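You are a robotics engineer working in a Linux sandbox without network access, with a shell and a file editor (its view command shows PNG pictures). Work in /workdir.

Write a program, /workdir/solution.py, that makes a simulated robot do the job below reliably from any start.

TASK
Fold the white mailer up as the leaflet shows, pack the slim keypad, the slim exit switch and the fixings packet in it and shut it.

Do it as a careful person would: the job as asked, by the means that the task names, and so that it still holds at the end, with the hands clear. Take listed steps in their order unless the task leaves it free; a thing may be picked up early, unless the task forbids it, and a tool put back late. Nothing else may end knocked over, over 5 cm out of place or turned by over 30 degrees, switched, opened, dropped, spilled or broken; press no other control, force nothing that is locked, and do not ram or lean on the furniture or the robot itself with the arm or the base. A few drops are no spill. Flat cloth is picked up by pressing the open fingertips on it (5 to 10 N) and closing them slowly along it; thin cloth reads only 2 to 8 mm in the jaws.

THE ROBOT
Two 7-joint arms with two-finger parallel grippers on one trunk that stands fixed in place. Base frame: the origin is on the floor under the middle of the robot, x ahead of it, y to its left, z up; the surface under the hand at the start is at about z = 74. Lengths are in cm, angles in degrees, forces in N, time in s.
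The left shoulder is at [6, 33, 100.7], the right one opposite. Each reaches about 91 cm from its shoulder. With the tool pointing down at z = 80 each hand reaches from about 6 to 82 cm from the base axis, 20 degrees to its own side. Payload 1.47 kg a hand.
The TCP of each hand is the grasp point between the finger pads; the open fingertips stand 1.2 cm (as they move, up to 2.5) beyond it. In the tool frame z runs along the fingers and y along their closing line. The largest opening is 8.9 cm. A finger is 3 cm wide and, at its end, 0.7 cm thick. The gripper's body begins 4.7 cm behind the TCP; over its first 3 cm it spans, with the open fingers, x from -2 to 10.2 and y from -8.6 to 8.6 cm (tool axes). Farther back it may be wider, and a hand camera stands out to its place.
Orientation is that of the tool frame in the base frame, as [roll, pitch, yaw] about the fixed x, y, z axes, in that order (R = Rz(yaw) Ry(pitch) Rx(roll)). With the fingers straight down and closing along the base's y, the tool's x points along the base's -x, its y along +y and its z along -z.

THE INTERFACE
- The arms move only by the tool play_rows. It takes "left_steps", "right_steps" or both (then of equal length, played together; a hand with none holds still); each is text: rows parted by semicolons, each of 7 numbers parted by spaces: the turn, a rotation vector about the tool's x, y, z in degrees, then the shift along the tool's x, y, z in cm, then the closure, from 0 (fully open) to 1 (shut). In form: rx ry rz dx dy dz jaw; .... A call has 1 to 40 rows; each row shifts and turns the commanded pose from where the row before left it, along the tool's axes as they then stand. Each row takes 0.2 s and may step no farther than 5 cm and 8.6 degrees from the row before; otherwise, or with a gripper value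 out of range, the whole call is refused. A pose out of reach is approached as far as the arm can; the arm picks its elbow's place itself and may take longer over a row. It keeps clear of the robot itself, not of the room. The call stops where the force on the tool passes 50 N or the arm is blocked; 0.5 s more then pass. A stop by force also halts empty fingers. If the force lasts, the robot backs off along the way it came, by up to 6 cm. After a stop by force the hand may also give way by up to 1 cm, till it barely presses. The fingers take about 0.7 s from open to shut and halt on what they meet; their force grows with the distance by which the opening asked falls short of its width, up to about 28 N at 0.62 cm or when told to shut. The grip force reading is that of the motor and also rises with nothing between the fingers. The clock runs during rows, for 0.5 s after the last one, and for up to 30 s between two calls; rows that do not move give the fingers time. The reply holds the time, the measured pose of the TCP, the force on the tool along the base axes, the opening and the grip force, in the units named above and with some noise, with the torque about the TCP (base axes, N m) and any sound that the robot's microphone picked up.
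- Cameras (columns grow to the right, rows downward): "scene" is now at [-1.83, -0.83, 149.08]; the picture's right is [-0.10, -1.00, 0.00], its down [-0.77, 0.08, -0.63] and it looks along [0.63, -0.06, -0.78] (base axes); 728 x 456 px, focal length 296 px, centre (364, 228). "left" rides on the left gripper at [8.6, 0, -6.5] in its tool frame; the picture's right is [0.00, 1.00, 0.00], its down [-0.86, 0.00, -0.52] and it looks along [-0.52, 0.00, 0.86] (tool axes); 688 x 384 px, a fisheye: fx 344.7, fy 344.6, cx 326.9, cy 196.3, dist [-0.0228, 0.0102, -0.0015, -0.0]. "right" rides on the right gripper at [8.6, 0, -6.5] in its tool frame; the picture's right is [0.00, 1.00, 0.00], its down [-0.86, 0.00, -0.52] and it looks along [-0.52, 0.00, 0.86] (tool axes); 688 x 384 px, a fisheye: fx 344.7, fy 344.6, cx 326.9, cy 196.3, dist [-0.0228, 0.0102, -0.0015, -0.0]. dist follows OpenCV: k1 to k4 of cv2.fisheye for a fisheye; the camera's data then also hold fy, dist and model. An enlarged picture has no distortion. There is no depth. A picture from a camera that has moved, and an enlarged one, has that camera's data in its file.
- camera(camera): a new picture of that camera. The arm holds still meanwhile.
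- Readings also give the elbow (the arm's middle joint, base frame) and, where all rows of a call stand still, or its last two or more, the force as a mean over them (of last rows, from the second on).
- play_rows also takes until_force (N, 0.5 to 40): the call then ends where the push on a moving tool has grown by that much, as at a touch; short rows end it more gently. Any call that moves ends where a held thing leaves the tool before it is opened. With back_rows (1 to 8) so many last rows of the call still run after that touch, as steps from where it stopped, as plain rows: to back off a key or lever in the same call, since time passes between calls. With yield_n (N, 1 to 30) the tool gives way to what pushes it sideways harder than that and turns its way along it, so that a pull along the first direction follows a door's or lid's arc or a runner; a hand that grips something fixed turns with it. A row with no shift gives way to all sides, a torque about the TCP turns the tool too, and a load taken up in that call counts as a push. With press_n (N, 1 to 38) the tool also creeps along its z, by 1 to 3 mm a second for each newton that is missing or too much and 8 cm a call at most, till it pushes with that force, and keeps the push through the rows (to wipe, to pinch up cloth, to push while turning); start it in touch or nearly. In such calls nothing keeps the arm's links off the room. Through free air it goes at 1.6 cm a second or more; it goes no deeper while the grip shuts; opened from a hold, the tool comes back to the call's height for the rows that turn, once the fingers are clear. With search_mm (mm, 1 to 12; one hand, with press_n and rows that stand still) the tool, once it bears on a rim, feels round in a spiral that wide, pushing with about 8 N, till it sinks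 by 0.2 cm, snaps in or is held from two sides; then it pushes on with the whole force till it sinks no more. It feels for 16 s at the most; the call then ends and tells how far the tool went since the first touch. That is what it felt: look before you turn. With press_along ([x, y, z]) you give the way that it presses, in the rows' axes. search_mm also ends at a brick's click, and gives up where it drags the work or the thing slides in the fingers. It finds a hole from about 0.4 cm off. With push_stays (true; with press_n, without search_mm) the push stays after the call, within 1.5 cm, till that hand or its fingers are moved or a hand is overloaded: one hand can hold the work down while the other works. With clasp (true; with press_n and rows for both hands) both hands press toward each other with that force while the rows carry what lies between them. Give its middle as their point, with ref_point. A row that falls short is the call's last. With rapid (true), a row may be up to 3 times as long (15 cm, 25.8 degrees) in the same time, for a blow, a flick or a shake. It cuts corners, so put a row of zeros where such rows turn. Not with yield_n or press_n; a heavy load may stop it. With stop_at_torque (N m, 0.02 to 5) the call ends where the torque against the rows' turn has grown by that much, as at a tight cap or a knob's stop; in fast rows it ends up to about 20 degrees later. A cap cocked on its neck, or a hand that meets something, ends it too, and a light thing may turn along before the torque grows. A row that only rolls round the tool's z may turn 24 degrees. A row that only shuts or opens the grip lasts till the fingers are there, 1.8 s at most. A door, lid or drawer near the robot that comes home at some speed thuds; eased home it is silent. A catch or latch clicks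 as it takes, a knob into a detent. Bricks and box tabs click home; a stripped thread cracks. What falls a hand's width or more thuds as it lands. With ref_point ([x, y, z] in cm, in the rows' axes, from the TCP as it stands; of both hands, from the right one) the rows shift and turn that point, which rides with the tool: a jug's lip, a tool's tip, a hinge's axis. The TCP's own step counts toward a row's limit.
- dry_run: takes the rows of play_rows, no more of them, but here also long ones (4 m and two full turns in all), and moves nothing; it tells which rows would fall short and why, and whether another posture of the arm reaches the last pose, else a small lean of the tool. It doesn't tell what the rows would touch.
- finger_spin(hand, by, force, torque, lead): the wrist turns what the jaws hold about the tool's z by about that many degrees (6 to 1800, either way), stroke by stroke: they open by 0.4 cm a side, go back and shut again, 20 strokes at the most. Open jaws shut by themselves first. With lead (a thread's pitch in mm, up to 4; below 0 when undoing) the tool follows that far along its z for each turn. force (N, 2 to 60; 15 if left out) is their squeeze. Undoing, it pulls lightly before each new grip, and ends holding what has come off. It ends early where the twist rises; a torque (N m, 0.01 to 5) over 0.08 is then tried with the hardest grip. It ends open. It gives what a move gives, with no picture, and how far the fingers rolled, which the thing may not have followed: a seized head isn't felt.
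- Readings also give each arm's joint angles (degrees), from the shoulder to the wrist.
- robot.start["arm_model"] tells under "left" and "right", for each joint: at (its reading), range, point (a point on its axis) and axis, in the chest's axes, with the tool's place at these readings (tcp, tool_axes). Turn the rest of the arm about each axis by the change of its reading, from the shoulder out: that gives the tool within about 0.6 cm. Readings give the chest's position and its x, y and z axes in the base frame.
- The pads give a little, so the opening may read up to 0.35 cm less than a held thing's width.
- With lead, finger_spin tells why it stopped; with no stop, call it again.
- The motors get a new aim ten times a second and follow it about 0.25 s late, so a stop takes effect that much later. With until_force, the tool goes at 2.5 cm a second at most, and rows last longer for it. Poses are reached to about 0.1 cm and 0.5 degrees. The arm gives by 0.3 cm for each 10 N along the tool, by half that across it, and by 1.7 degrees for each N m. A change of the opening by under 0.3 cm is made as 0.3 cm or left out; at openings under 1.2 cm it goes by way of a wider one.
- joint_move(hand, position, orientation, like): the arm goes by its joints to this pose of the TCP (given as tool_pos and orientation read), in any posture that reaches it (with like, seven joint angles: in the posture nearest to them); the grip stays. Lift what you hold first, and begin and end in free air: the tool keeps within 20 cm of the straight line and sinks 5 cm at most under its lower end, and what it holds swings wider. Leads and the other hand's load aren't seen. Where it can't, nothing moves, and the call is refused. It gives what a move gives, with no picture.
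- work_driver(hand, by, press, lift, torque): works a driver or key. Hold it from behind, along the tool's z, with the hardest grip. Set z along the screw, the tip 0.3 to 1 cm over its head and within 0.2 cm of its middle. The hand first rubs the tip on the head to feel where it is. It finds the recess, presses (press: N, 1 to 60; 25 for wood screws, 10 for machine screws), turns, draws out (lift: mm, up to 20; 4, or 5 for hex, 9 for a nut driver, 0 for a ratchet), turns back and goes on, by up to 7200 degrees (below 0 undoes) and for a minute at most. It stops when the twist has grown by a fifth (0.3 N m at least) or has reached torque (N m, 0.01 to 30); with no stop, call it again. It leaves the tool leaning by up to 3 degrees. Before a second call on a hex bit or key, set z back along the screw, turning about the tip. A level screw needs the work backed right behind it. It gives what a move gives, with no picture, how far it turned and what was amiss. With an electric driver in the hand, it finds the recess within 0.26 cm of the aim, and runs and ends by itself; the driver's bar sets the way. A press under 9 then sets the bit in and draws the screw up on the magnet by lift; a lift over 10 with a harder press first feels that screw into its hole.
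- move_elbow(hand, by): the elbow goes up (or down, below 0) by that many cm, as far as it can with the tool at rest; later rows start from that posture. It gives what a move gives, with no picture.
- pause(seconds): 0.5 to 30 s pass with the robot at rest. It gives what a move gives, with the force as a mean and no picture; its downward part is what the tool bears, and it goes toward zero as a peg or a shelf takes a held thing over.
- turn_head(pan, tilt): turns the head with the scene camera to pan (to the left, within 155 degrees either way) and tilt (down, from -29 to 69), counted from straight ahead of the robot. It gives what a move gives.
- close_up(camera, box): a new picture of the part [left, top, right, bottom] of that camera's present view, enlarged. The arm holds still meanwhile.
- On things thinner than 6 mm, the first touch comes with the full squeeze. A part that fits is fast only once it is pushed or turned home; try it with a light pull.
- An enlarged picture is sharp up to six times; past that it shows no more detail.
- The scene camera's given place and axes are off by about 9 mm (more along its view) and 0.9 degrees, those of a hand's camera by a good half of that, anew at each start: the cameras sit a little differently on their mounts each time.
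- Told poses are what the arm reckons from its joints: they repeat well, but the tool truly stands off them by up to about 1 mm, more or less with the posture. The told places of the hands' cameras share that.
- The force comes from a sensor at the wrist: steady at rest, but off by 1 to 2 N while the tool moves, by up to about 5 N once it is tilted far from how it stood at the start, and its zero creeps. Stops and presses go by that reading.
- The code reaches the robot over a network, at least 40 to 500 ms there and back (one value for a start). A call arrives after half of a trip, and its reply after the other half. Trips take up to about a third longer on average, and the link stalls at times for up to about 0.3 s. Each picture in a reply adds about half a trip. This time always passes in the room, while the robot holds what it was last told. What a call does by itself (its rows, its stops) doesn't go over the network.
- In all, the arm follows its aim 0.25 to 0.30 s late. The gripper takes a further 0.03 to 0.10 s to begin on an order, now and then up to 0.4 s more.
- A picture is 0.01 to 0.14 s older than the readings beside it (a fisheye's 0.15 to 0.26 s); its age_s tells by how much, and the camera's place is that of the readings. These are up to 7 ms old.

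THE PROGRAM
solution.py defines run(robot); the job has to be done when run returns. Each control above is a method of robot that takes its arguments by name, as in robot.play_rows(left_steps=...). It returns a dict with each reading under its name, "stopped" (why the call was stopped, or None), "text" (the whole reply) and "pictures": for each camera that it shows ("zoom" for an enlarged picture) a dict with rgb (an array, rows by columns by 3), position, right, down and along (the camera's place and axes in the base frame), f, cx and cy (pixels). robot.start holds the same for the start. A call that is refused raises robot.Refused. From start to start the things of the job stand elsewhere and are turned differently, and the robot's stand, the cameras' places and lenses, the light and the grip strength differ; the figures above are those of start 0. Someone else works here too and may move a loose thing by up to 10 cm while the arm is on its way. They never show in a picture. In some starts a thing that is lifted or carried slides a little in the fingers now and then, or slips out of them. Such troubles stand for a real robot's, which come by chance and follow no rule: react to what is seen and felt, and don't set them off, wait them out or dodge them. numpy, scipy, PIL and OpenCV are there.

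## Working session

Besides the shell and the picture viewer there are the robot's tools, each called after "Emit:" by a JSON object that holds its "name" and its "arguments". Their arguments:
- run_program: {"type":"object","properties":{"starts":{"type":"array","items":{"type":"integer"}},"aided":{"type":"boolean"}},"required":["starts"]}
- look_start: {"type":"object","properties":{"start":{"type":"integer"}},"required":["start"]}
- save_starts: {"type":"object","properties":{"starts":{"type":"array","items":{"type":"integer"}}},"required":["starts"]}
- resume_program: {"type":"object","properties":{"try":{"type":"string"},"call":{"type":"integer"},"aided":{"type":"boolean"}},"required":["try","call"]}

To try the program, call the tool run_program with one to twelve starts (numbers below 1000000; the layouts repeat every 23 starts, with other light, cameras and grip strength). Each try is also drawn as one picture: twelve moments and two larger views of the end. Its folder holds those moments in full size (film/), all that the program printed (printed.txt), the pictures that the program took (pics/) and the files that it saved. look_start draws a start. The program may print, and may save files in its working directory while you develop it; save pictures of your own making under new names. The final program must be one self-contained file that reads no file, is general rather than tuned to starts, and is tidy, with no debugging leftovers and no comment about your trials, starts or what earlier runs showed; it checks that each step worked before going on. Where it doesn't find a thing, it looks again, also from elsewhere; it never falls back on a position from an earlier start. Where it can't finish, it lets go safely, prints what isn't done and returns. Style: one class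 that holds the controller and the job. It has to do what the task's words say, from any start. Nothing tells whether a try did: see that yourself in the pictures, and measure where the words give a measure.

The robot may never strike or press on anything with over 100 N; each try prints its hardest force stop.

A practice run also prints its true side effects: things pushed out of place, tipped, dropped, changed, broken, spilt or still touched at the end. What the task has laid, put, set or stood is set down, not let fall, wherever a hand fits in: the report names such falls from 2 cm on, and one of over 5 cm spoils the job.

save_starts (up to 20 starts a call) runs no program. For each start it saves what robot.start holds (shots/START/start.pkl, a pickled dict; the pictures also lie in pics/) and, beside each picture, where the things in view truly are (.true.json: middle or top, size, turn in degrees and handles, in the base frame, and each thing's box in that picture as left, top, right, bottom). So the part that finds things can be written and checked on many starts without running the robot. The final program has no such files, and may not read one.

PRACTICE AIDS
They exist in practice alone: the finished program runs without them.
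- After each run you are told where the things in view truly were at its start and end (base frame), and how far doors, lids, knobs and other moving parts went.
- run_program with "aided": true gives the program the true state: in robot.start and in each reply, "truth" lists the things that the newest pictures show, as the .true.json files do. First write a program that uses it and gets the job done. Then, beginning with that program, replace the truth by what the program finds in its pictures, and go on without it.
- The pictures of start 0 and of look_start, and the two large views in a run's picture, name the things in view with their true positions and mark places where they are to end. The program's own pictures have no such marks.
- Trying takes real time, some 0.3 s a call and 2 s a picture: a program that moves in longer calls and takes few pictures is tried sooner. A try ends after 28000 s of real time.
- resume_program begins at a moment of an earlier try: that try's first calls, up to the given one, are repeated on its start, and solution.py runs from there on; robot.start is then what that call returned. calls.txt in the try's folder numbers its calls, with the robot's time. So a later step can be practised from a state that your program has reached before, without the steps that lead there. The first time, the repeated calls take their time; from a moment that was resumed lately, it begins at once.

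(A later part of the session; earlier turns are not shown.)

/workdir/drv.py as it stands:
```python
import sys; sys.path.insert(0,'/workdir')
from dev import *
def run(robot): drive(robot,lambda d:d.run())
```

```bash
cd /workdir && sed -n 400,800p solution.py
```

```text
            reply = self.take(self.robot.play_rows(**{hand + '_steps': self.rows(hand, poses[hand][:40]) for hand in poses}, **options))
            stop = reply['stopped'] or ''
            row = re.search(r'row (\d+)', stop)
            done = min(int(row.group(1)) if row else 40, 40, *map(len, poses.values()))
            self.width.update({hand: poses[hand][max(done, 1) - 1][2] for hand in poses})
            if 'out of reach' in reply['text'] and not all(self.is_at(hand, poses[hand][-1]) for hand in poses):
                raise Setback('a pose is out of reach')
            if 'as much as was asked' in stop:
                return True
            if stop and 'held thing' not in stop:
                raise Setback(stop)
            if self.carrier and self.now[self.carrier + '_grasp_force'] < 3:
                self.carrier = None
                raise Setback('the thing has slipped from the fingers')
            paths = {hand: path[done:] for hand, path in poses.items()}
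        return False

    def move(self, hand, *path, **options):
        return self.move_both({hand: list(path)}, **options)

    def shift(self, hand, by, **options):
        return self.move(hand, self.here(hand, by), **options)

    def touch(self, hand, depth=2.0, force=3.0):
        if not self.shift(hand, DOWN * depth, step=0.25, until_force=force):
            raise Setback('the hand met nothing')

    def along(self, hand, direction):
        return [float(c) for c in turn_z(self.pose[2]) @ unit(direction) @ self.tool(hand)[1]]

    def press(self, hand, force, direction=DOWN, rows=3, **options):
        self.move(hand, *[self.here(hand)] * rows, press_n=force, press_along=self.along(hand, direction), **options)

    def ease_off(self, *hands):
        """Lifts hands that bear on something, so that the next rows start from where they truly are."""
        low = [hand for hand in hands if self.tip(hand)[2] < 1.5 or np.linalg.norm(self.force(hand)) > 8]
        if low:
            self.move_both({hand: [self.here(hand, 2 * Z)] for hand in low}, step=1.5)

    def transfer(self, goals, height):
        """Up to a height over the table, across and down; the last of the way gently."""
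        self.ease_off(*goals)
        level = TABLE + height + 2.4
        paths = {}
        for hand, (goal, frame, width) in goals.items():
            point, *rest = self.here(hand)
            paths[hand] = [(vec(*point[:2], max(level, point[2])), *rest)]
            paths[hand] += [(vec(*goal[:2], min(max(level, goal[2]), goal[2] + rise)), frame, width) for rise in (50, 3, 1.4, 0.5, 0)]
        self.move_both(paths)

    def aside(self, *hands, height=12):
        self.transfer({hand: parked(hand) for hand in hands}, height)

    def settle_posture(self, *hands):
        """Brings raised arms into the posture from which the folding goes within all joints' ranges, well away from a standing lid."""
        for hand in hands:
            for distance in (32, 40, 26) if self.is_flat() else (52, 46, 40, 32):
                point, frame, _ = parked(hand, distance)
                with suppress(Setback):
                    self.move(hand, (point, self.tool(hand)[1], OPEN), (point, frame, OPEN))
                with suppress(self.robot.Refused):
                    self.take(self.robot.joint_move(hand=hand, position=point.tolist(), orientation=[180, 0, 180],
                                                    like=[-95, 55, 115, 120, -50, 95, -150]))
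                    break

    # ------------------------------------------------------------ looking

    def zoom(self, points):
        """An enlarged picture of the scene camera that holds the given points."""
        pixels = project(self.scene, np.asarray(points, float), self.fixes['scene'])
        size = self.scene['rgb'].shape[1::-1]
        box = np.clip([pixels.min(0), pixels.max(0)], 0, size).astype(int)
        return self.robot.close_up(camera='scene', box=box.ravel().tolist())['pictures']['zoom']

    def hand_picture(self, hand):
        self.wait(0.5)
        return self.robot.camera(camera=hand)['pictures'][hand]

    def table_view(self, picture, height):
        """A plan of the table, with the mask `top` of its surface."""
        view = plan_view(picture, self.fixes['scene'], (15, -75), (105, 80), height, 0.35)
        count, labels, stats, _ = cv2.connectedComponentsWithStats(cv2.morphologyEx(view['lit_wood'], cv2.MORPH_OPEN, np.ones((5, 5))).astype(np.uint8))
        large = np.isin(labels, [i for i in range(1, count) if stats[i, cv2.CC_STAT_AREA] * 0.35 ** 2 > 250])
        if not large.any():
            raise Setback('the table is not in view')
        hull = cv2.convexHull(np.argwhere(large).astype(np.int32))[:, 0]
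        return dict(view, top=filled(large.shape, [hull]))

    def table_picture(self):
        self.aside('left', 'right')
        return self.zoom([(x, y, TABLE) for x in (24, 102) for y in (-66, 66)])

    def mailer_picture(self):
        return self.zoom(placed([(u, v, 0) for u in (-26, 26) for v in (-14, 31)], self.pose))

    def find_item(self, picture, name):
        """A thing's place and direction from a picture of the table, or else from the hands' cameras."""
        view = self.table_view(picture, 0.8)
        allowed, eye = cv2.erode(view['top'], np.ones((5, 5))), vec(*picture['position'])
        for hand in SIDE:
            sight = self.tool(hand)[0] - eye
            allowed *= np.linalg.norm(eye[:2] + sight[:2] * (TABLE - eye[2]) / sight[2] - view['grid'], axis=-1) > 15
        seen = match_item(view, name, range(0, 180, 6), allowed)
        for hand, x, y in [(hand, x, -y * SIDE[hand]) for hand in SIDE for x, y in ((48, 42), (58, 20))]:
            if seen:
                return seen
            self.transfer({hand: over_table((x, y), 28, 180, OPEN)}, 28)
            near = plan_view(self.hand_picture(hand), self.fixes[hand], (x - 16, y - 28), (x + 32, y + 28), 0.8, 0.35, last_row=235)
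            seen = match_item(near, name, range(0, 180, 6))
            self.aside(hand)
        if not seen:
            raise Setback('the %s is nowhere to be seen' % name)
        return seen

    def survey_blank(self, picture):
        """Finds the flat mailer, and its place at the table's front edge, where the front wall overhangs."""
        guess = match_blank(plan_view(picture, self.fixes['scene'], (15, -60), (105, 65), 0.2, 0.5))
        self.pose, self.fixes, found = align('scene', picture, BLANK_EDGES, guess, self.fixes, () if self.calibrated else ['scene'])
        if len(found[0]) < 0.5 * len(BLANK_EDGES):
            raise Setback('the mailer is not seen clearly')
        view = self.table_view(picture, 0)
        near = abs(view['grid'][0, :, 1] - BENCH_Y) < 20
        self.bench = vec(np.median(view['grid'][view['top'][:, near].argmax(0), 0, 0]) + 7.2, BENCH_Y, -90)
        return view, found

    def calibrate(self):
        """Finds the mounting errors of the three cameras from views of the flat mailer."""
        picture = self.table_picture()
        views = [('scene', picture, self.survey_blank(picture)[1])]
        for hand, side in SIDE.items():
            for u, v, heading in ((9, -6, 180), (-7, -6, 180), (3, 11, 0), (12, 6, -75 * side)):
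                self.move(hand, over_table(placed((u * side, v, 0), self.pose), 23, heading, OPEN))
                picture = self.hand_picture(hand)
                middle = placed((*PIVOT, 0), self.pose)
                guess = match_blank(plan_view(picture, self.fixes[hand], middle - 36, middle + 36, 0.2, 0.5))
                views.append((hand, picture, align(hand, picture, BLANK_EDGES, guess, self.fixes, [hand])[2]))
            self.aside(hand)
        pose, fixes = adjust(views, self.pose, self.fixes, list(self.fixes), 0.5)
        for camera, picture, found in views:
            if len(found[0]) < 100 or np.median(abs(misses(picture, fixes[camera], found, pose))) > 0.3:
                raise Setback('the views of the mailer disagree')
        self.pose, self.fixes, self.calibrated = pose, fixes, True

    def wood_share(self, picture, points):
        return colours(picture, self.fixes['scene'], placed(points, self.pose).reshape(1, -1, 3))['wood'].mean()

    def measure(self):
        """Follows the mailer by those of its edges that the arms leave in view; gives the picture."""
        picture = self.mailer_picture()
        pose, _, (edges, *_) = align('scene', picture, self.edges, self.pose, self.fixes)
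        point, run = edges[:, 0], edges[:, 2]
        grip = np.c_[run[:, 1], -run[:, 0], -np.sum(run[:, :2] * point[:, :2], 1) / 10]
        if np.linalg.eigvalsh(grip.T @ grip)[0] > (4 if np.linalg.norm((pose - self.pose)[:2]) < 0.5 else 8):
            self.pose = pose
        if self.wood_share(picture, self.edges[:, 0] - 0.5 * self.edges[:, 1]) > 0.15:
            raise Setback('the mailer has moved')
        return picture

    def sees(self, edges):
        """Whether the mailer shows these edges where they belong."""
        return len(find_edges(self.mailer_picture(), self.fixes['scene'], edges, self.pose, 0.45)[0]) > 0.4 * len(edges)

    def is_flat(self):
        return len(self.edges) == len(BLANK_EDGES)

    def is_packed(self, picture, name):
        colour, area = MARKS[name]
        inside = colours(picture, self.fixes['scene'], placed(lattice((-9, -3), (9, 6), 0.2, 1.9), self.pose))
        return inside[colour].sum() * 0.2 ** 2 > area

    def anchor(self, hand):
        """A hand that has shut on a side of the box tells where that side is."""
        self.pose[:2] = placed((self.tip(hand)[0] - 10 * SIDE[hand], 0, 0), self.pose)[:2]

    # ------------------------------------------------------------ the three things

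    def plan_grasp(self, hand, place, angle, width):
        """The most upright grasp (heading, pitch, roll) that the arm reaches, or None."""
        middle = 150 * SIDE[hand]
        square = min((angle, angle + 180), key=lambda a: abs(wrap(a - middle)))
        tilts = sorted(((pitch - 8 + 3 * abs(roll) + abs(skew), turn + skew, pitch, roll) for turn in (square, square + 180)
                        for pitch in range(8, 37, 4) for roll in (0, -5, 5, -10, 10) for skew in (0, -12, 12, -24, 24)), key=lambda t: t[0])
        for _, heading, pitch, roll in tilts:
            if abs(wrap(heading - 85 * SIDE[hand])) < 110 and stretch(hand, over_table(place, 9, heading, width, pitch, roll)) < 1:
                return heading, pitch, roll
        return None

    def drag(self, hand, place, by, pitch, roll):
        """Slides a thing over the table under the fingertips; gives its new place."""
        self.transfer({hand: over_table(place, 4, 180, 1.5, pitch, roll)}, 8)
        self.touch(hand, 3.4)
        point, *rest = self.here(hand)
        self.move(hand, *[self.here(hand)] * 2, (point + (*by, 0), *rest), step=0.8, press_n=6, press_along=self.along(hand, DOWN))
        self.shift(hand, 4 * Z)
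        return place + by

    def grasp_height(self, name, pitch, roll):
        return 0.25 + 1.5 * sind(pitch) + (ITEMS[name][0] / 2 + 2) * abs(sind(roll))

    def pick(self, name):
        """Takes a thing by its long sides; gives the hand and the grasp's tilt."""
        width = ITEMS[name][0]
        seen = self.find_item(self.table_picture(), name)
        hand = 'left' if seen[0][1] > BENCH_Y + 5 else 'right'
        u, v, _ = self.local((*seen[0], TABLE))
        if not self.is_flat() and 11 < abs(u) < 18 and abs(v) < 6:
            seen = self.drag(hand, seen[0], (0, -9 * SIDE[hand]), 0, -20 * SIDE[hand]), seen[1]
        steady = False
        for _ in range(7):
            grasp = self.plan_grasp(hand, *seen, width)
            if not grasp:
                seen, steady = (self.drag(hand, seen[0], (-10, 0), 42, 0), seen[1]), False
                continue
            heading, *tilt = grasp
            if steady:
                break
            self.transfer({hand: over_table(seen[0], 9, heading, width + 3, *tilt)}, 12)
            view = plan_view(self.hand_picture(hand), self.fixes[hand], seen[0] - 16, seen[0] + 16, 0.8, 0.14, last_row=262)
            aimed, seen = seen, match_item(view, name, range(0, 180, 2))
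            if not seen:
                raise Setback('the %s is not where it was seen' % name)
            steady = np.linalg.norm(seen[0] - aimed[0]) < 2.5 and abs(sind(seen[1] - aimed[1])) < 0.35
        else:
            raise Setback('the hand does not get to the %s' % name)
        point, frame, _ = over_table(seen[0], self.grasp_height(name, *tilt), heading, width, *tilt)
        self.move(hand, (point + 4 * Z, frame, width + 3), (point + 2.5 * Z, frame, width + 3))
        if self.move(hand, (point, frame, width + 3), step=0.5, until_force=5):
            raise Setback('the fingers came down on the %s' % name)
        self.move(hand, *[(point, frame, width - 0.5)] * 5)
        if abs(self.opening(hand) - width) > 0.4 or self.now[hand + '_grasp_force'] < 6:
            raise Setback('the %s is not in the fingers' % name)
        self.carrier, self.origin = hand, (name, (point, frame, self.width[hand]))
        self.shift(hand, 3 * Z, step=1)
        return hand, tilt

    def set_down(self, hand, name, waypoint):
        """Lowers a held thing from a little above a waypoint until it rests, and lets it go."""
        self.move(hand, self.moved(waypoint, 0.7 * Z), step=1.0)
        self.touch(hand, 1.6)
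        self.let_go(hand, name, 2)

    def let_go(self, hand, name, clearance):
        self.carrier = None
        width = ITEMS[name][0] + clearance
        self.move(hand, *[self.here(hand, width=width)] * 3, self.here(hand, 3 * Z, width), step=1)

    def room(self, view):
        """For each cell of a plan, its distance from all that the mailer and the hands will sweep."""
        areas = [OUTLINE @ turn_z(self.pose[2])[:2, :2].T + self.pose[:2] + t * self.pivot_error() for t in np.linspace(0, 1, 8)]
        areas += [(rectangle(*size) + (0, v)) @ turn_z(-90)[:2, :2].T + self.bench[:2] for size, v in (((51, 56), 13), ((71, 10), 0))]
        swept = filled(view['top'].shape, [(area - view['grid'][0, 0]) / view['cell'] for area in areas])
        return cv2.distanceTransform(1 - swept, cv2.DIST_L2, 5) * view['cell']

    def clear_table(self):
        """Sets aside one thing that lies in the way or far off; False if there is none."""
        picture = self.table_picture()
        view, _ = self.survey_blank(picture)
        room, grid = self.room(view), view['grid']
        for name in ITEMS:
            seen = self.find_item(picture, name)
            hand = 'left' if seen[0][1] > BENCH_Y + 5 else 'right'
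            away = np.linalg.norm(grid - seen[0], axis=-1)
            reach = np.linalg.norm(grid - SHOULDER[hand][:2], axis=-1)
            if room.flat[away.argmin()] > 4.5 and reach.flat[away.argmin()] < 68:
                continue
            bare = cv2.morphologyEx(np.maximum(view['wood'], away < 6).astype(np.uint8), cv2.MORPH_CLOSE, np.ones((3, 3))) * view['top']
            free = cv2.distanceTransform(bare, cv2.DIST_L2, 5) * view['cell']
            merit = np.minimum(np.minimum(free, room), 7.5) - 0.01 * away - 100 * ((reach > 65) | ((grid[..., 1] - BENCH_Y) * SIDE[hand] > 0))
            spot = grid[np.unravel_index(merit.argmax(), merit.shape)]
            hand, tilt = self.pick(name)
            goal = over_table(spot, self.grasp_height(name, *tilt), 180, self.width[hand], *tilt)
            self.move(hand, self.moved(goal, 3 * Z), step=3)
            self.set_down(hand, name, goal)
            return True
        return False

    def offset_in_hand(self, hand, name):
        """How far a thing held over the wood sits behind the fingers' middle, from where its front end is seen."""
        u, v, height = self.tip(hand)
        front = v - ITEMS[name][1] / 2
        strip = lattice((u - 1.2, front - 2), (u + 1.2, front + 2), 0.05, height - 0.45 + GLOSSY.get(name, 0))
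        wood = colours(self.hand_picture(hand), self.fixes[hand], placed(strip, self.pose))['wood'].mean(0) > 0.8
        offset = 0.05 * np.cumsum(2 * wood - 1).argmax() - 2
        if abs(offset) > 1.7:
            raise Setback('the %s has slid in the fingers' % name)
        return offset

    def pack(self, name, u):
        """Sets a thing down in the box, lengthwise from front to back."""
        self.aside('left', 'right')
        if self.is_packed(self.measure(), name):
            return
        if u == 0:
            self.spread('right')
        hand, tilt = self.pick(name)
        side, width = SIDE[hand], self.width[hand]

        def spot(u, v, rise):
            return over_table(placed((u, v, 0), self.pose), self.grasp_height(name, *tilt) + rise, self.pose[2] - 90, width, *tilt)
        self.move(hand, spot(30 * side, 3, 3), spot(21 * side, 3, 3), step=3)
        self.measure()
        v = 0.3 - self.offset_in_hand(hand, name)
        self.move(hand, spot(21 * side, v, 3), spot(20 * side, v, 9), spot(u, v, 9), spot(u, v, 9), step=2.5)
        self.measure()
        touched = any(self.move(hand, spot(u, v, rise), step=step, until_force=3.5) for rise, step in ((1.5, 0.4), (-0.8, 0.2)))
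        if not touched or self.tip(hand)[2] > 3.2:
            raise Setback('the %s does not go in' % name)
        self.let_go(hand, name, 0.7)
        self.leave_box(hand)
        self.aside(hand)
        if not self.is_packed(self.measure(), name):
            raise Setback('the %s is not in the box' % name)

    def spread(self, hand):
        """Parts the two things in the box with the backs of the fingers, to make room for the third."""
        def spot(height, width):
            return self.at((0, 0.3, height), lean(V, 8), -V, width)
        self.move(hand, self.moved(spot(12, 0), 22 * SIDE[hand] * U))
        self.transfer({hand: spot(3.5, 0)}, 9)
        self.move(hand, spot(1.1, 0), step=0.4, until_force=4)
        height = self.tip(hand)[2] + 0.1
        self.move(hand, *[spot(height, width) for width in (*np.linspace(0.4, 6.3, 15), 6.3, 6.3, 6.3, 5)], spot(3.5, 5))
        self.leave_box(hand)

    def leave_box(self, hand):
        """Up over the rim and out to the hand's side, in front of the lid's wing."""
        u, _, height = self.tip(hand)
        rise = Z * max(0, 9.5 - height)
        self.move(hand, self.here(hand, rise), self.here(hand, rise + (21 * SIDE[hand] - u) * U), step=2.5)

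    # ------------------------------------------------------------ bringing the blank to the table's edge

    def pivot_error(self):
        return (placed((*PIVOT, 0), self.bench) - placed((*PIVOT, 0), self.pose))[:2]

    def slide_blank(self):
        """One stroke of sliding and turning the blank under the fingertips; False if it lies in place."""
        self.survey_blank(self.table_picture())
        shift, turn = self.pivot_error(), wrap(self.bench[2] - self.pose[2])
        if np.linalg.norm(shift) < 1.3 and abs(turn) < 3:
            return False
        pivot, turn = placed((*PIVOT, 0), self.pose)[:2], np.clip(turn, -64, 64)

        def fingers(hand, centre, angle, radius=13):
            return over_table(centre - SIDE[hand] * radius * turn_z(angle)[:2, 1], 1.0, 180 + angle / 2, 6)
        strokes = {hand: [fingers(hand, pivot, -turn / 2)] + [fingers(hand, pivot + shift, a) for a in np.linspace(-turn, turn, 9) / 2] for hand in SIDE}
        if max(stretch(hand, self.moved(strokes[hand][0], 5 * Z)) for hand in SIDE) > 1:
            hand = 'left' if pivot[1] > 0 else 'right'
            strokes = {hand: [fingers(hand, centre, 0, 0) for centre in (pivot, pivot + shift)]}
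        self.transfer({hand: stroke[0] for hand, stroke in strokes.items()}, 6)
        for hand in strokes:
            self.touch(hand)
        self.move_both({hand: [self.here(hand)] * 3 for hand in strokes}, press_n=12)
        self.move_both({hand: [(vec(*point[:2], self.tool(hand)[0][2]), *rest) for point, *rest in stroke[1:]] for hand, stroke in strokes.items()},
                       step=0.8, press_n=12)
        self.move_both({hand: [self.here(hand, 4 * Z)] for hand in strokes})
        return True

    # ------------------------------------------------------------ folding

    def hold_flat(self, hand, point, z, x, width=OPEN, force=32, height=5):
        """Presses the fingertips on a flat part of the mailer and leaves them so."""
        self.transfer({hand: self.at((*point, height), z, x, width)}, height)
        self.measure()
        self.transfer({hand: self.at((*point, 1.0), z, x, width)}, 0)
        self.touch(hand)
        self.press(hand, force, push_stays=True)

    def hold_middle(self, hand):
        self.hold_flat(hand, (6.5 * SIDE[hand], 2), DOWN, -V, OPEN, 37, 8)

    def hold_base(self, hand):
        self.hold_flat(hand, (8.5 * SIDE[hand], 2), DOWN, -V, 7, 37, 8)

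    def pinch(self, hand, v, height):
        """Shuts the fingers on what stands along the hand's side of the base; gives its thickness."""
        def spot(height, width):
            return self.at((10 * SIDE[hand], v, height), DOWN, -V, width)
        self.transfer({hand: spot(8.5, 4.5)}, 8.5)
        if self.move(hand, spot(4.5, 4.5), step=0.5, until_force=6):
            raise Setback('a side of the box is in the way')
        self.move(hand, spot(height, 4.5), spot(height, 3), spot(height, 1.5), *[spot(height, 0)] * 4, step=1.5)
        return self.opening(hand)

    def hold_side(self, hand, height=1.35):
        """Pinches the ears or the finished wall of a side and draws them down, which squares the box and holds it."""
        if not 0.15 < self.pinch(hand, 0, height) < 1.4:
            raise Setback('the %s side is not in the fingers' % hand)
        self.press(hand, 26, rows=10, push_stays=True)

    def square_again(self, hand, leaning_in):
        """Lets the held ears rise where a wall leans in under the other side, and else draws them farther down."""
        if leaning_in:
            self.move(hand, *[self.here(hand, width=1.3)] * 8, press_n=26, push_stays=True)
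        else:
            self.back_off(hand, 3)
            self.hold_side(hand, 1.5)

    def hold_rim(self, hand):
        """Presses the box down by the top of a side wall, leaning out of the lid's way."""
        out = U * SIDE[hand]
```

```bash
cd /workdir && sed -n 800,1200p solution.py
```

```text
        out = U * SIDE[hand]

        def spot(u, height):
            return self.at(out * u + (0, -1.8, height), lean(-out, 26), out, 6)
        self.move(hand, spot(24, 14))
        self.measure()
        self.move(hand, spot(13, 9.5), step=3)
        self.move(hand, spot(11.1, 6.8), step=1)
        self.touch(hand)
        if abs(self.tip(hand)[2] - 5.8) > 0.6:
            raise Setback('the hand has missed the rim')
        self.press(hand, 25, push_stays=True)

    def back_off(self, hand, distance=9):
        """Opens shut fingers and draws them back along their length."""
        width = max(self.width[hand], 4.5)
        point, frame = self.tool(hand)
        self.move(hand, *[(point + 0.4 * Z, frame, width)] * 3, (point + Z - distance * frame[:, 2], frame, width), step=2)

    def swing(self, hand, out, length, start, end, force):
        """Takes the edge of a panel along its arc, pressing it towards its crease."""
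        arc = [self.here(hand, (out * (cosd(a) - cosd(start)) + Z * (sind(a) - sind(start))) * length) for a in np.linspace(start, end, 4)[1:]]
        slope = start / 2 + end / 4
        self.move(hand, *arc, step=0.3, press_n=force, press_along=self.along(hand, -out * cosd(slope) - Z * sind(slope)))

    def lift_edge(self, hand, crease, out, length, x, force, height, dwell):
        """Raises the free edge of a panel that lies on the table, on the pad of one open finger."""
        outside = self.at(vec(*crease, 0.7) + out * (length + 0.8), lean(-out, 3), x, OPEN, out)
        for _ in range(4):
            self.transfer({hand: outside}, height)
            self.touch(hand, force=2.5)
            self.press(hand, force - 1, -out, rows=10)
            self.swing(hand, out, length, 0, 20, force)
            self.swing(hand, out, length, 20, 46, force)
            self.wait(dwell)
            if self.force(hand) @ out > 2.5:
                self.shift(hand, out * 2.2 - Z * 1.2, step=1.0)
                return outside
        raise Setback('the edge keeps slipping off the finger')

    def raise_back(self):
        """Stands the tuck flap up, pinches it and leads the lid and the back wall over the base and back."""
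        def carry(angle):
            return self.at(vec(5.5, 6.15, 3.3) + (V * cosd(angle) + Z * sind(angle)) * (18.1 + 0.1 * sind(angle)), DOWN, U)

        def check():
            if not 0.15 < self.opening('right') < 0.7:
                raise Setback('the tuck flap is not in the fingers')
        self.transfer({'right': self.at((8, 24, 4), DOWN, U, OPEN)}, 12)
        self.hold_flat('left', (-2, 12.5), lean(U, 12), -U)
        self.measure()
        self.move('right', self.lift_edge('right', (5.5, 24.23), V, 5.5, U, 11, 2, 0.5), step=1.0)
        self.press('right', 7, -V, rows=8)
        self.swing('right', V, 5.5, 25, 45, 8)
        self.swing('right', V, 5.5, 45, 62, 8)
        self.move('right', self.at((5.5, 24.33, 3.6), DOWN, U, OPEN, V), step=0.5)
        self.move('right', *[self.at((5.5, 24.33, 3.3), DOWN, U, width, V) for width in np.linspace(OPEN, 0, 10)], carry(0), carry(0))
        check()
        self.edges = np.r_[SIDE_EDGES, FRONT_EDGES]
        self.hold_flat('left', (-18.7, 0), lean(U, 10), -U, height=3)
        self.measure()
        self.move('right', *[carry(angle) for angle in (*range(6, 137, 10), 143)], step=1.5)
        self.wait(20)
        check()
        self.move('right', *[carry(angle) for angle in range(135, 84, -10)], step=1.5)
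        self.move('right', *[self.here('right', width=5)] * 3, self.here('right', 5 * Z, 5))
        self.transfer({'left': self.at((-18, -6, 10), DOWN, -V)}, 8)
        self.move('right', self.at((24, 8, 26), DOWN, U, 7), self.at((24, -4, 14), DOWN, -V, 7))

    def raise_front(self):
        """Takes the overhanging front wall from below and leads it over the base and back."""
        def spot(angle):
            tilt = 22 * np.clip((130 - angle) / 60, 0, 1)
            z, radial = unit(lean(V, tilt) + 0.36 * U), -V * cosd(angle) + Z * sind(angle)
            if angle < 90 - tilt:
                edge = radial * 6.05 + z * np.interp(angle, (-12, 50), (3.0, 1.2))
            else:
                edge = radial * np.interp(angle, (70, 130), (4.85, 4.5))
            edge = edge + vec(-3, -6.15, 0.1) - 0.1 * (V * sind(angle) + Z * cosd(angle))
            return self.at(edge - 1.5 * (V * cosd(tilt) + Z * sind(tilt)), z, -V)
        self.measure()
        self.move('left', self.at((-8, -15, 8), lean(V, 15), -V), self.moved(spot(-12), 5 * Z - 1.5 * V))
        self.edges = SIDE_EDGES
        self.move('left', self.moved(spot(-12), -1.5 * V), step=1.5)
        self.move('left', *[spot(angle) for angle in (-12, -4, 4, 12, 20, *range(30, 131, 10), 137)], step=0.6, turn=3)
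        self.wait(20)
        self.move('left', *[spot(angle) for angle in range(115, 54, -15)], step=0.8, turn=4)
        self.move('left', self.here('left', (-2, -1.5, 6)), self.at((-20, -3, 10), lean(U, 30), -V))
        self.settle_posture('left')
        self.measure()
        if not self.sees(FOOT_EDGES):
            raise Setback('the front wall does not stand')
        self.edges = np.r_[SIDE_EDGES, FOOT_EDGES]

    def fold_ear(self, hand, end):
        """Sweeps in the ear of the back wall (end +1) or of the front wall (end -1) on the hand's side."""
        out = U * SIDE[hand]

        def spot(angle, gap=0.0):
            radial, push = out * cosd(angle) - V * end * sind(angle), -out * sind(angle) - V * end * cosd(angle)
            if end > 0:
                outward = np.interp(angle, (0, 25, 60, 90, 140), (50, 48, 28, 16, 14))
                forward = np.interp(angle, (0, 25, 60, 150), (-3, 0, 14, 18))
            else:
                outward = np.interp(angle, (0, 60, 100, 150), (0, 14, 16, 14))
                forward = np.interp(angle, (0, 60, 130), (12, 5, -9))
            radius = np.interp(angle, (0, 60, 90, 135), (4.3 if end > 0 else 3.6, 3.6, 4.2, 5.3))
            z = unit(DOWN - out * np.tan(np.radians(outward)) + V * np.tan(np.radians(forward)))
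            return self.pushing(out * 10 + vec(0, 6.3 * end, 1.6) + radial * radius, push, z, gap)
        if end > 0:
            self.move(hand, self.at(out * 20 + (0, -3, 10), lean(-out, 30), -V))
        self.measure()
        start = spot(0, 1.8)
        if end > 0:
            self.move(hand, self.moved(start, out * 5 + (0, -3, 3)), self.moved(start, out * 5 + 2 * Z), start)
        else:
            self.transfer({hand: start}, 8)
        self.move(hand, *[spot(angle) for angle in (*range(0, 121, 15), 133, 145)], step=0.7, turn=4)
        self.wait(8)
        self.shift(hand, -2.8 * end * V, step=0.5)
        self.shift(hand, out + 8 * Z)
        if not 0.15 < self.pinch(hand, 2.2 * end, 3.5) < 0.7:
            raise Setback('the ear has not stayed in')
        self.back_off(hand, 5)

    def pushing(self, point, direction, z, gap=0.0):
        """A waypoint with the side of the shut fingertips against a point of a panel."""
        frame = axes(z, -V)
        return self.at(point - direction * (1.5 * abs(frame[:, 0] @ direction) + 0.55 * abs(frame[:, 1] @ direction) + 0.1 + gap), z, -V)

    def raise_side(self, hand):
        """Lifts the edge of a side, slips a finger under it and stands it up."""
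        out = U * SIDE[hand]

        def scoop(u, height):
            return self.at(out * u + Z * height, lean(-out, 50), -V, OPEN, out)
        self.measure()
        self.edges = self.edges[self.edges[:, 0] @ out < 17]
        self.lift_edge(hand, out[:2] * 16.77, out, 6.3, -V, 8, 8, 3)
        self.move(hand, self.at(out * 24.3 + Z * 3, lean(-out, 5), -V, OPEN, out), scoop(24.3, 2), scoop(24, 0.72), step=1.5)
        self.move(hand, scoop(20.5, 0.72), step=0.6)
        self.move(hand, *[scoop(10.4 + (10.1 - a / 100) * cosd(a), 0.3 + (10.1 - a / 100) * sind(a)) for a in (10, 20, 30, 45, 60, 75, 92)], step=0.8)
        self.wait(5)
        self.move(hand, scoop(18, 7), scoop(25, 6), step=1.5)
        self.shift(hand, 4 * out + 3 * V)
        if self.wood_share(self.measure(), lattice((19.5, -5), (22.5, -3), 0.4) * (SIDE[hand], 1, 1)) < 0.4:
            raise Setback('the side does not stand')

    def curl_side(self, hand):
        """Rolls a standing side over the ears with shut fingers, and opens them astride it."""
        out = U * SIDE[hand]

        def lead(u, height, tilt=45, width=0):
            return self.at(out * u + Z * height, lean(-out, tilt), -V, width)

        def roll(angle):
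            return lead(10.32 - 1.55 * sind(angle), 6.3 + 1.55 * cosd(angle), np.interp(angle, (45, 100), (45, 0)))
        self.move(hand, lead(17, 6.5), step=2)
        self.move(hand, lead(13, 7.4), lead(11.2, 7.7), step=1)
        self.move(hand, *[roll(angle) for angle in (10, 25, 45, 60, 75, 90, 100)], step=0.4, turn=4)
        self.press(hand, 11, rows=5)
        if self.tip(hand)[2] > 6.25:
            leaning_in = self.force(hand) @ out > 2.6
            self.move(hand, lead(9, 7.4, 0), step=0.4)
            self.square_again(OTHER[hand], leaning_in)
            self.move(hand, roll(100), step=0.4)
            self.press(hand, 14, rows=8)
        self.wait(12)
        self.move(hand, *[lead(8.8 + width / 10, 7.4, 0, width) for width in range(7)], step=0.5)
        self.progress.add('creased')
        self.move(hand, lead(9.4, 5, 0, 6), step=0.4)

    def gather_side(self, hand):
        """Gets the fingers astride a side that was rolled before and may have sprung open."""
        out = U * SIDE[hand]

        def spot(u, height, tilt, width=OPEN):
            return self.at(out * u + Z * height, lean(-out, tilt), -V, width, out)
        self.move(hand, spot(24, 6, 45), spot(20, 2, 45), step=2)
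        self.move(hand, spot(15, 2, 45), spot(12.5, 3.3, 45), *[spot(10.6, 5.5, 45, width) for width in np.linspace(OPEN, 1.9, 10)], step=0.6)
        self.press(hand, 22, rows=10)
        self.wait(12)
        self.move(hand, *[spot(10.7, 5.3, 45, width) for width in np.linspace(2.4, 5.5, 6)], spot(10.7, 4.2, 0, 5.5), step=0.6, turn=4)

    def roll_side(self, hand):
        """Rolls a side in, squeezes it flat and draws its tabs down into the base."""
        out = U * SIDE[hand]

        def astride(height, width, u=10):
            return self.at(out * u + Z * height, DOWN, -V, width)

        def squeeze(width, height=1.1):
            return astride(height, width, 10.48 - width / 2)
        self.move(hand, self.at(out * 26 + Z * 6.5, lean(-out, 45), -V))
        self.measure()
        self.anchor(OTHER[hand])
        (self.gather_side if 'creased' in self.progress else self.curl_side)(hand)
        if self.move(hand, squeeze(4.2, 3.7), squeeze(4.2), step=0.4, until_force=25):
            raise Setback('the side does not give way')
        self.move(hand, *[squeeze(width) for width in np.linspace(4.2, 1.3, 11)], squeeze(1.3), squeeze(1.3))
        for height, width in ((1.1, 0.85), (1.8, 0.7), (2.5, 0.5)):
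            if self.opening(hand) > 2.5:
                raise Setback('the side has not rolled in')
            self.move(hand, astride(height, 1.5), *[astride(height, width)] * 6)
            self.move(hand, *[astride(-0.5, width)] * 6, step=0.2, until_force=30)
            self.move(hand, *[astride(0.6, 1.1)] * 6, *[astride(0.6, 1.5)] * 6)
            if 'click' in self.progress:
                break
        self.move(hand, *[astride(1, 4)] * 3, astride(9, 4), astride(9, 0), astride(7.2, 0))
        self.touch(hand, force=4)
        self.press(hand, 12, rows=6)
        self.press(hand, 25, rows=6)
        self.move(hand, self.here(hand, 3 * Z), self.at(out * 24 + 14 * Z, DOWN, -V, 4))
        rim = RIM_EDGES[RIM_EDGES[:, 0] @ out > 0]
        if 'click' not in self.progress or not self.sees(rim):
            raise Setback('the tabs have not clicked home')
        self.edges = np.r_[self.edges, rim]

    def fold_wing(self, hand):
        out = U * SIDE[hand]
        z = lean(-out, 55)

        def spot(angle, gap=0.0):
            radial, push = out * cosd(angle) - V * sind(angle), -out * sind(angle) - V * cosd(angle)
            return self.pushing(out * 9.22 + (0, 6.25, 11.2) + radial * np.interp(angle, (0, 60, 90, 140), (4.2, 3.3, 3.9, 5.2)), push, z, gap)
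        self.move(hand, self.at(out * 22 + (0, 0, 14), lean(-out, 30), -V))
        self.measure()
        self.move(hand, self.at(out * 19 + (0, 9.5, 12), z, -V), spot(0, 1.6))
        self.move(hand, *[spot(angle) for angle in range(0, 151, 15)], step=0.7)
        self.wait(6)
        self.move(hand, *[spot(angle) for angle in range(135, 59, -15)], self.at(out * 18 + 14 * Z, lean(-out, 30), -V), step=1.2)
        self.move(hand, self.at(out * 26 + (0, -3, 12), lean(-out, 30), -V))
        if self.wood_share(self.measure(), [out * u + (0, 6.25, height) for u in np.arange(12, 13.9, 0.3) for height in np.arange(12, 15, 0.3)]) < 0.4:
            raise Setback('the wing has not stayed in')

    def fold_flap(self):
        """Pinches the tuck flap and folds it well over while the lid leans back."""
        def grip(lid, flap, width=0.0, radius=3.3):
            return self.at(vec(-2.5, 6.15, 6.2) + 12 * ray(lid) + radius * ray(lid + flap), -ray(lid + flap), U, width)
        self.move('right', self.at((18, 2, 26), DOWN, U, 6), grip(0, 0, 6, 7.5), grip(0, 0, 6))
        self.move('right', *[grip(0, 0, width) for width in (5, 4, 3, 2, 1, 0, 0, 0)])
        self.move('right', *[grip(*a) for a in ((-10, 10), (-20, 25), (-30, 45), (-40, 65), (-50, 85), (-55, 105), (-60, 120), (-60, 140))], step=1.5, turn=5)
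        self.wait(15)
        if not 0.15 < self.opening('right') < 0.7:
            raise Setback('the tuck flap is not in the fingers')
        self.move('right', grip(-50, 120), grip(-40, 100), grip(-30, 84), step=1.5, turn=5)
        self.move('right', *[grip(-30, 84, 3)] * 3, grip(-30, 84, 3, 9))

    def shut_lid(self):
        """The rear finger brings the lid down while the front finger steers the flap in behind the front wall."""
        def spot(lid, back, width=OPEN):
            return self.at(vec(2.8, 6.15, 6.2) + (12 - back) * ray(lid) + 0.1 * ray(lid - 90) + V * back * max(0, -sind(lid)), DOWN, U, width, V)
        self.measure()
        self.move('right', self.at((2.8, 2, 25), lean(V, 30), U, OPEN), self.moved(spot(-32, 2), 2 * V + 7.5 * Z), self.moved(spot(-32, 2), 2 * V))
        self.move('right', *[spot(*a) for a in ((-32, 2), (-15, 2), (0, 2), (15, 2.4), (30, 3.2), (45, 4.7), (55, 6))], step=1.0)
        self.move('right', *[spot(55, 6.2, width) for width in (*np.linspace(8.3, 6.3, 6), 6.3, 6.3)])
        self.move('right', *[spot(*a, 6.3) for a in ((60, 6.6), (64, 6.7), (68, 6.5), (74, 6.1))], step=0.3)
        self.move('right', spot(79, 6, 7.2), spot(84, 4, 7.2), spot(88, 1.6, 7.2), step=0.5)
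        self.press('right', 7, rows=8)
        self.shift('right', 4 * Z, step=0.5)
        self.move('right', self.here('right', 13 * U), self.at((15, -4.5, 7.3), DOWN, U), step=2)
        self.wait(3)
        if self.move('right', self.at((4, -4.5, 7.3), DOWN, U), step=0.5, until_force=3):
            raise Setback('the lid stands ajar')
        self.shift('right', 6 * Z, step=1.5)

    def clear_hands(self):
        self.move_both({hand: [self.here(hand, 8 * Z), self.here(hand, 8 * Z + 14 * side * U)] for hand, side in SIDE.items()})

    # ------------------------------------------------------------ the job

    def prepare(self):
        """Clears the way, slides the blank to the table's edge and calibrates the cameras on it."""
        for _ in range(16):
            if self.clear_table() or self.slide_blank():
                continue
            if self.calibrated:
                return self.settle_posture('left', 'right')
            self.calibrate()
        raise Setback('the mailer does not come to its place')

    def steps(self):
        """The job in its order: what is done, how the mailer is held meanwhile, and the action with its arguments."""
        return [('laying out the blank', None, self.prepare),
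                ('raising the back wall', None, self.raise_back),
                ('raising the front wall', (self.hold_middle, 'right'), self.raise_front),
                ('folding the left back ear', (self.hold_base, 'right'), self.fold_ear, 'left', 1),
                ('folding the left front ear', (self.hold_base, 'right'), self.fold_ear, 'left', -1),
                ('folding the right back ear', (self.hold_base, 'left'), self.fold_ear, 'right', 1),
                ('folding the right front ear', (self.hold_base, 'left'), self.fold_ear, 'right', -1),
                ('raising the right side', (self.hold_base, 'left'), self.raise_side, 'right'),
                ('rolling the right side in', (self.hold_side, 'left'), self.roll_side, 'right'),
                ('raising the left side', (self.hold_side, 'right'), self.raise_side, 'left'),
                ('rolling the left side in', (self.hold_side, 'right'), self.roll_side, 'left'),
                ('packing the keypad', None, self.pack, 'keypad', -3.3),
                ('packing the exit switch', None, self.pack, 'exit switch', 3.3),
                ('packing the fixings packet', None, self.pack, 'fixings packet', 0),
                ('folding the left wing', (self.hold_rim, 'right'), self.fold_wing, 'left'),
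                ('folding the right wing', (self.hold_rim, 'left'), self.fold_wing, 'right'),
                ('folding the tuck flap', (self.hold_rim, 'left'), self.fold_flap),
                ('shutting the lid', (self.hold_rim, 'left'), self.shut_lid),
                ('clearing the hands', None, self.clear_hands)]

    def change_hold(self, hold):
        """Takes a new hold before giving up the old one, unless the same hand is needed."""
        old, self.holder = self.holder, hold
        if old == hold:
            return
        if old and not (hold and hold[1] != old[1]):
            self.back_off(old[1])
            old = None
        if hold:
            hold[0](hold[1])
        if old:
            self.back_off(old[1])

    def put_back(self):
        name, waypoint = self.origin
        if abs(self.tip(self.carrier)[0]) < 20:
            self.leave_box(self.carrier)
        self.transfer({self.carrier: self.moved(waypoint, 3 * Z)}, 8)
        self.set_down(self.carrier, name, waypoint)

    def retreat(self):
        """Sets down what is carried and takes both hands away, each as far as it can go."""
        moves = [(self.put_back,)] if self.carrier else []
        moves += [(move, hand) for move in (self.back_off, self.rise, self.settle_posture, self.aside) for hand in ('right', 'left')]
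        for move, *arguments in moves:
            try:
                move(*arguments)
            except (Setback, self.robot.Refused) as trouble:
                print('While drawing back: %s.' % trouble)
            self.carrier = self.holder = None

    def rise(self, hand):
        self.shift(hand, Z * max(0, 26 - self.tip(hand)[2]), step=2.5)

    def relocate(self):
        self.pose = search(self.table_picture(), self.fixes['scene'], self.edges, self.pose)
        self.measure()

    def fetch(self):
        """Draws a displaced box back to its place, by a finished side or else under the fingertips."""
        hand = 'left' if self.pose[1] > BENCH_Y else 'right'
        if np.sum(self.edges[:, 0, 2] > 6) == len(RIM_EDGES):
            self.pinch(hand, -2.5, 3.5)
            options = {}
        else:
            self.hold_flat(hand, (0, 2), DOWN, -V, OPEN, 12, 8)
            options = {'press_n': 12}
        point, frame, width = self.here(hand)
        turn = turn_z(self.bench[2] - self.pose[2])
        goal = turn @ (point - placed((0, 0, 0), self.pose)) + placed((0, 0, 0), self.bench)
        self.move(hand, (goal, turn @ frame, width), step=0.8, turn=3, **options)
        self.pose = self.bench.copy()
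        self.back_off(hand)

    def find_again(self, action):
        """Finds the mailer anew after a setback, and brings it back to its place."""
        if not self.calibrated:
            self.take(self.robot.turn_head(pan=6 if self.scene['along'][1] < 0 else -6, tilt=50))
            self.scene = self.robot.camera(camera='scene')['pictures']['scene']
        elif not self.is_flat():
            self.relocate()
            astray = np.linalg.norm((self.pose - self.bench)[:2]) > 2.5 or abs(wrap(self.pose[2] - self.bench[2])) > 7
            if astray and 'fetched' not in self.progress:
                self.progress.add('fetched')
                self.fetch()
                self.relocate()
        elif action != self.prepare:
            self.prepare()

    def attempt(self, what, hold, action, *arguments):
        self.progress = set()
        for again in range(TRIES):
            try:
                if again:
                    self.find_again(action)
                self.change_hold(hold)
                action(*arguments)
                return True
            except (Setback, self.robot.Refused) as trouble:
                print('Setback in %s: %s.' % (what, trouble))
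                self.retreat()
        return False

    def run(self):
        steps = self.steps()
        self.settle_posture('left', 'right')
        while steps and self.attempt(*steps[0]):
            steps.pop(0)
        print('Not done: %s.' % ', '.join(step[0] for step in steps) if steps else 'The mailer is folded, packed and shut.')


def run(robot):
    MailerJob(robot).run()
```

```bash
cd /workdir && cp prog.py solution.py && python -m pyflakes solution.py; python -c "import ast;ast.parse(open('solution.py').read());print('ok')"; ls; cat drv.py
```

```text
ok
__pycache__
branch.py
core.py
data
dev.py
drv.py
ex.sh
job.py
kin.py
lay.py
lg.sh
lib.py
meas.pkl
pics
prog.py
prog_v1.py
prog_v2.py
prog_v3.py
prog_v4.py
prog_v5.py
rl.sh
runs
sheet.py
shots
showm.py
sight.py
solution.py
start0
stats0.py
summ.py
t_cal.py
t_find.py
t_g37.py
t_grasp.py
t_inhand.py
t_items.py
t_items2.py
t_meas.py
t_meas2.py
t_one.py
t_vis.py
vis.py
import sys; sys.path.insert(0,'/workdir')
from dev import *
def run(robot): drive(robot,lambda d:d.run())
python3.13: No module named pyflakes
```

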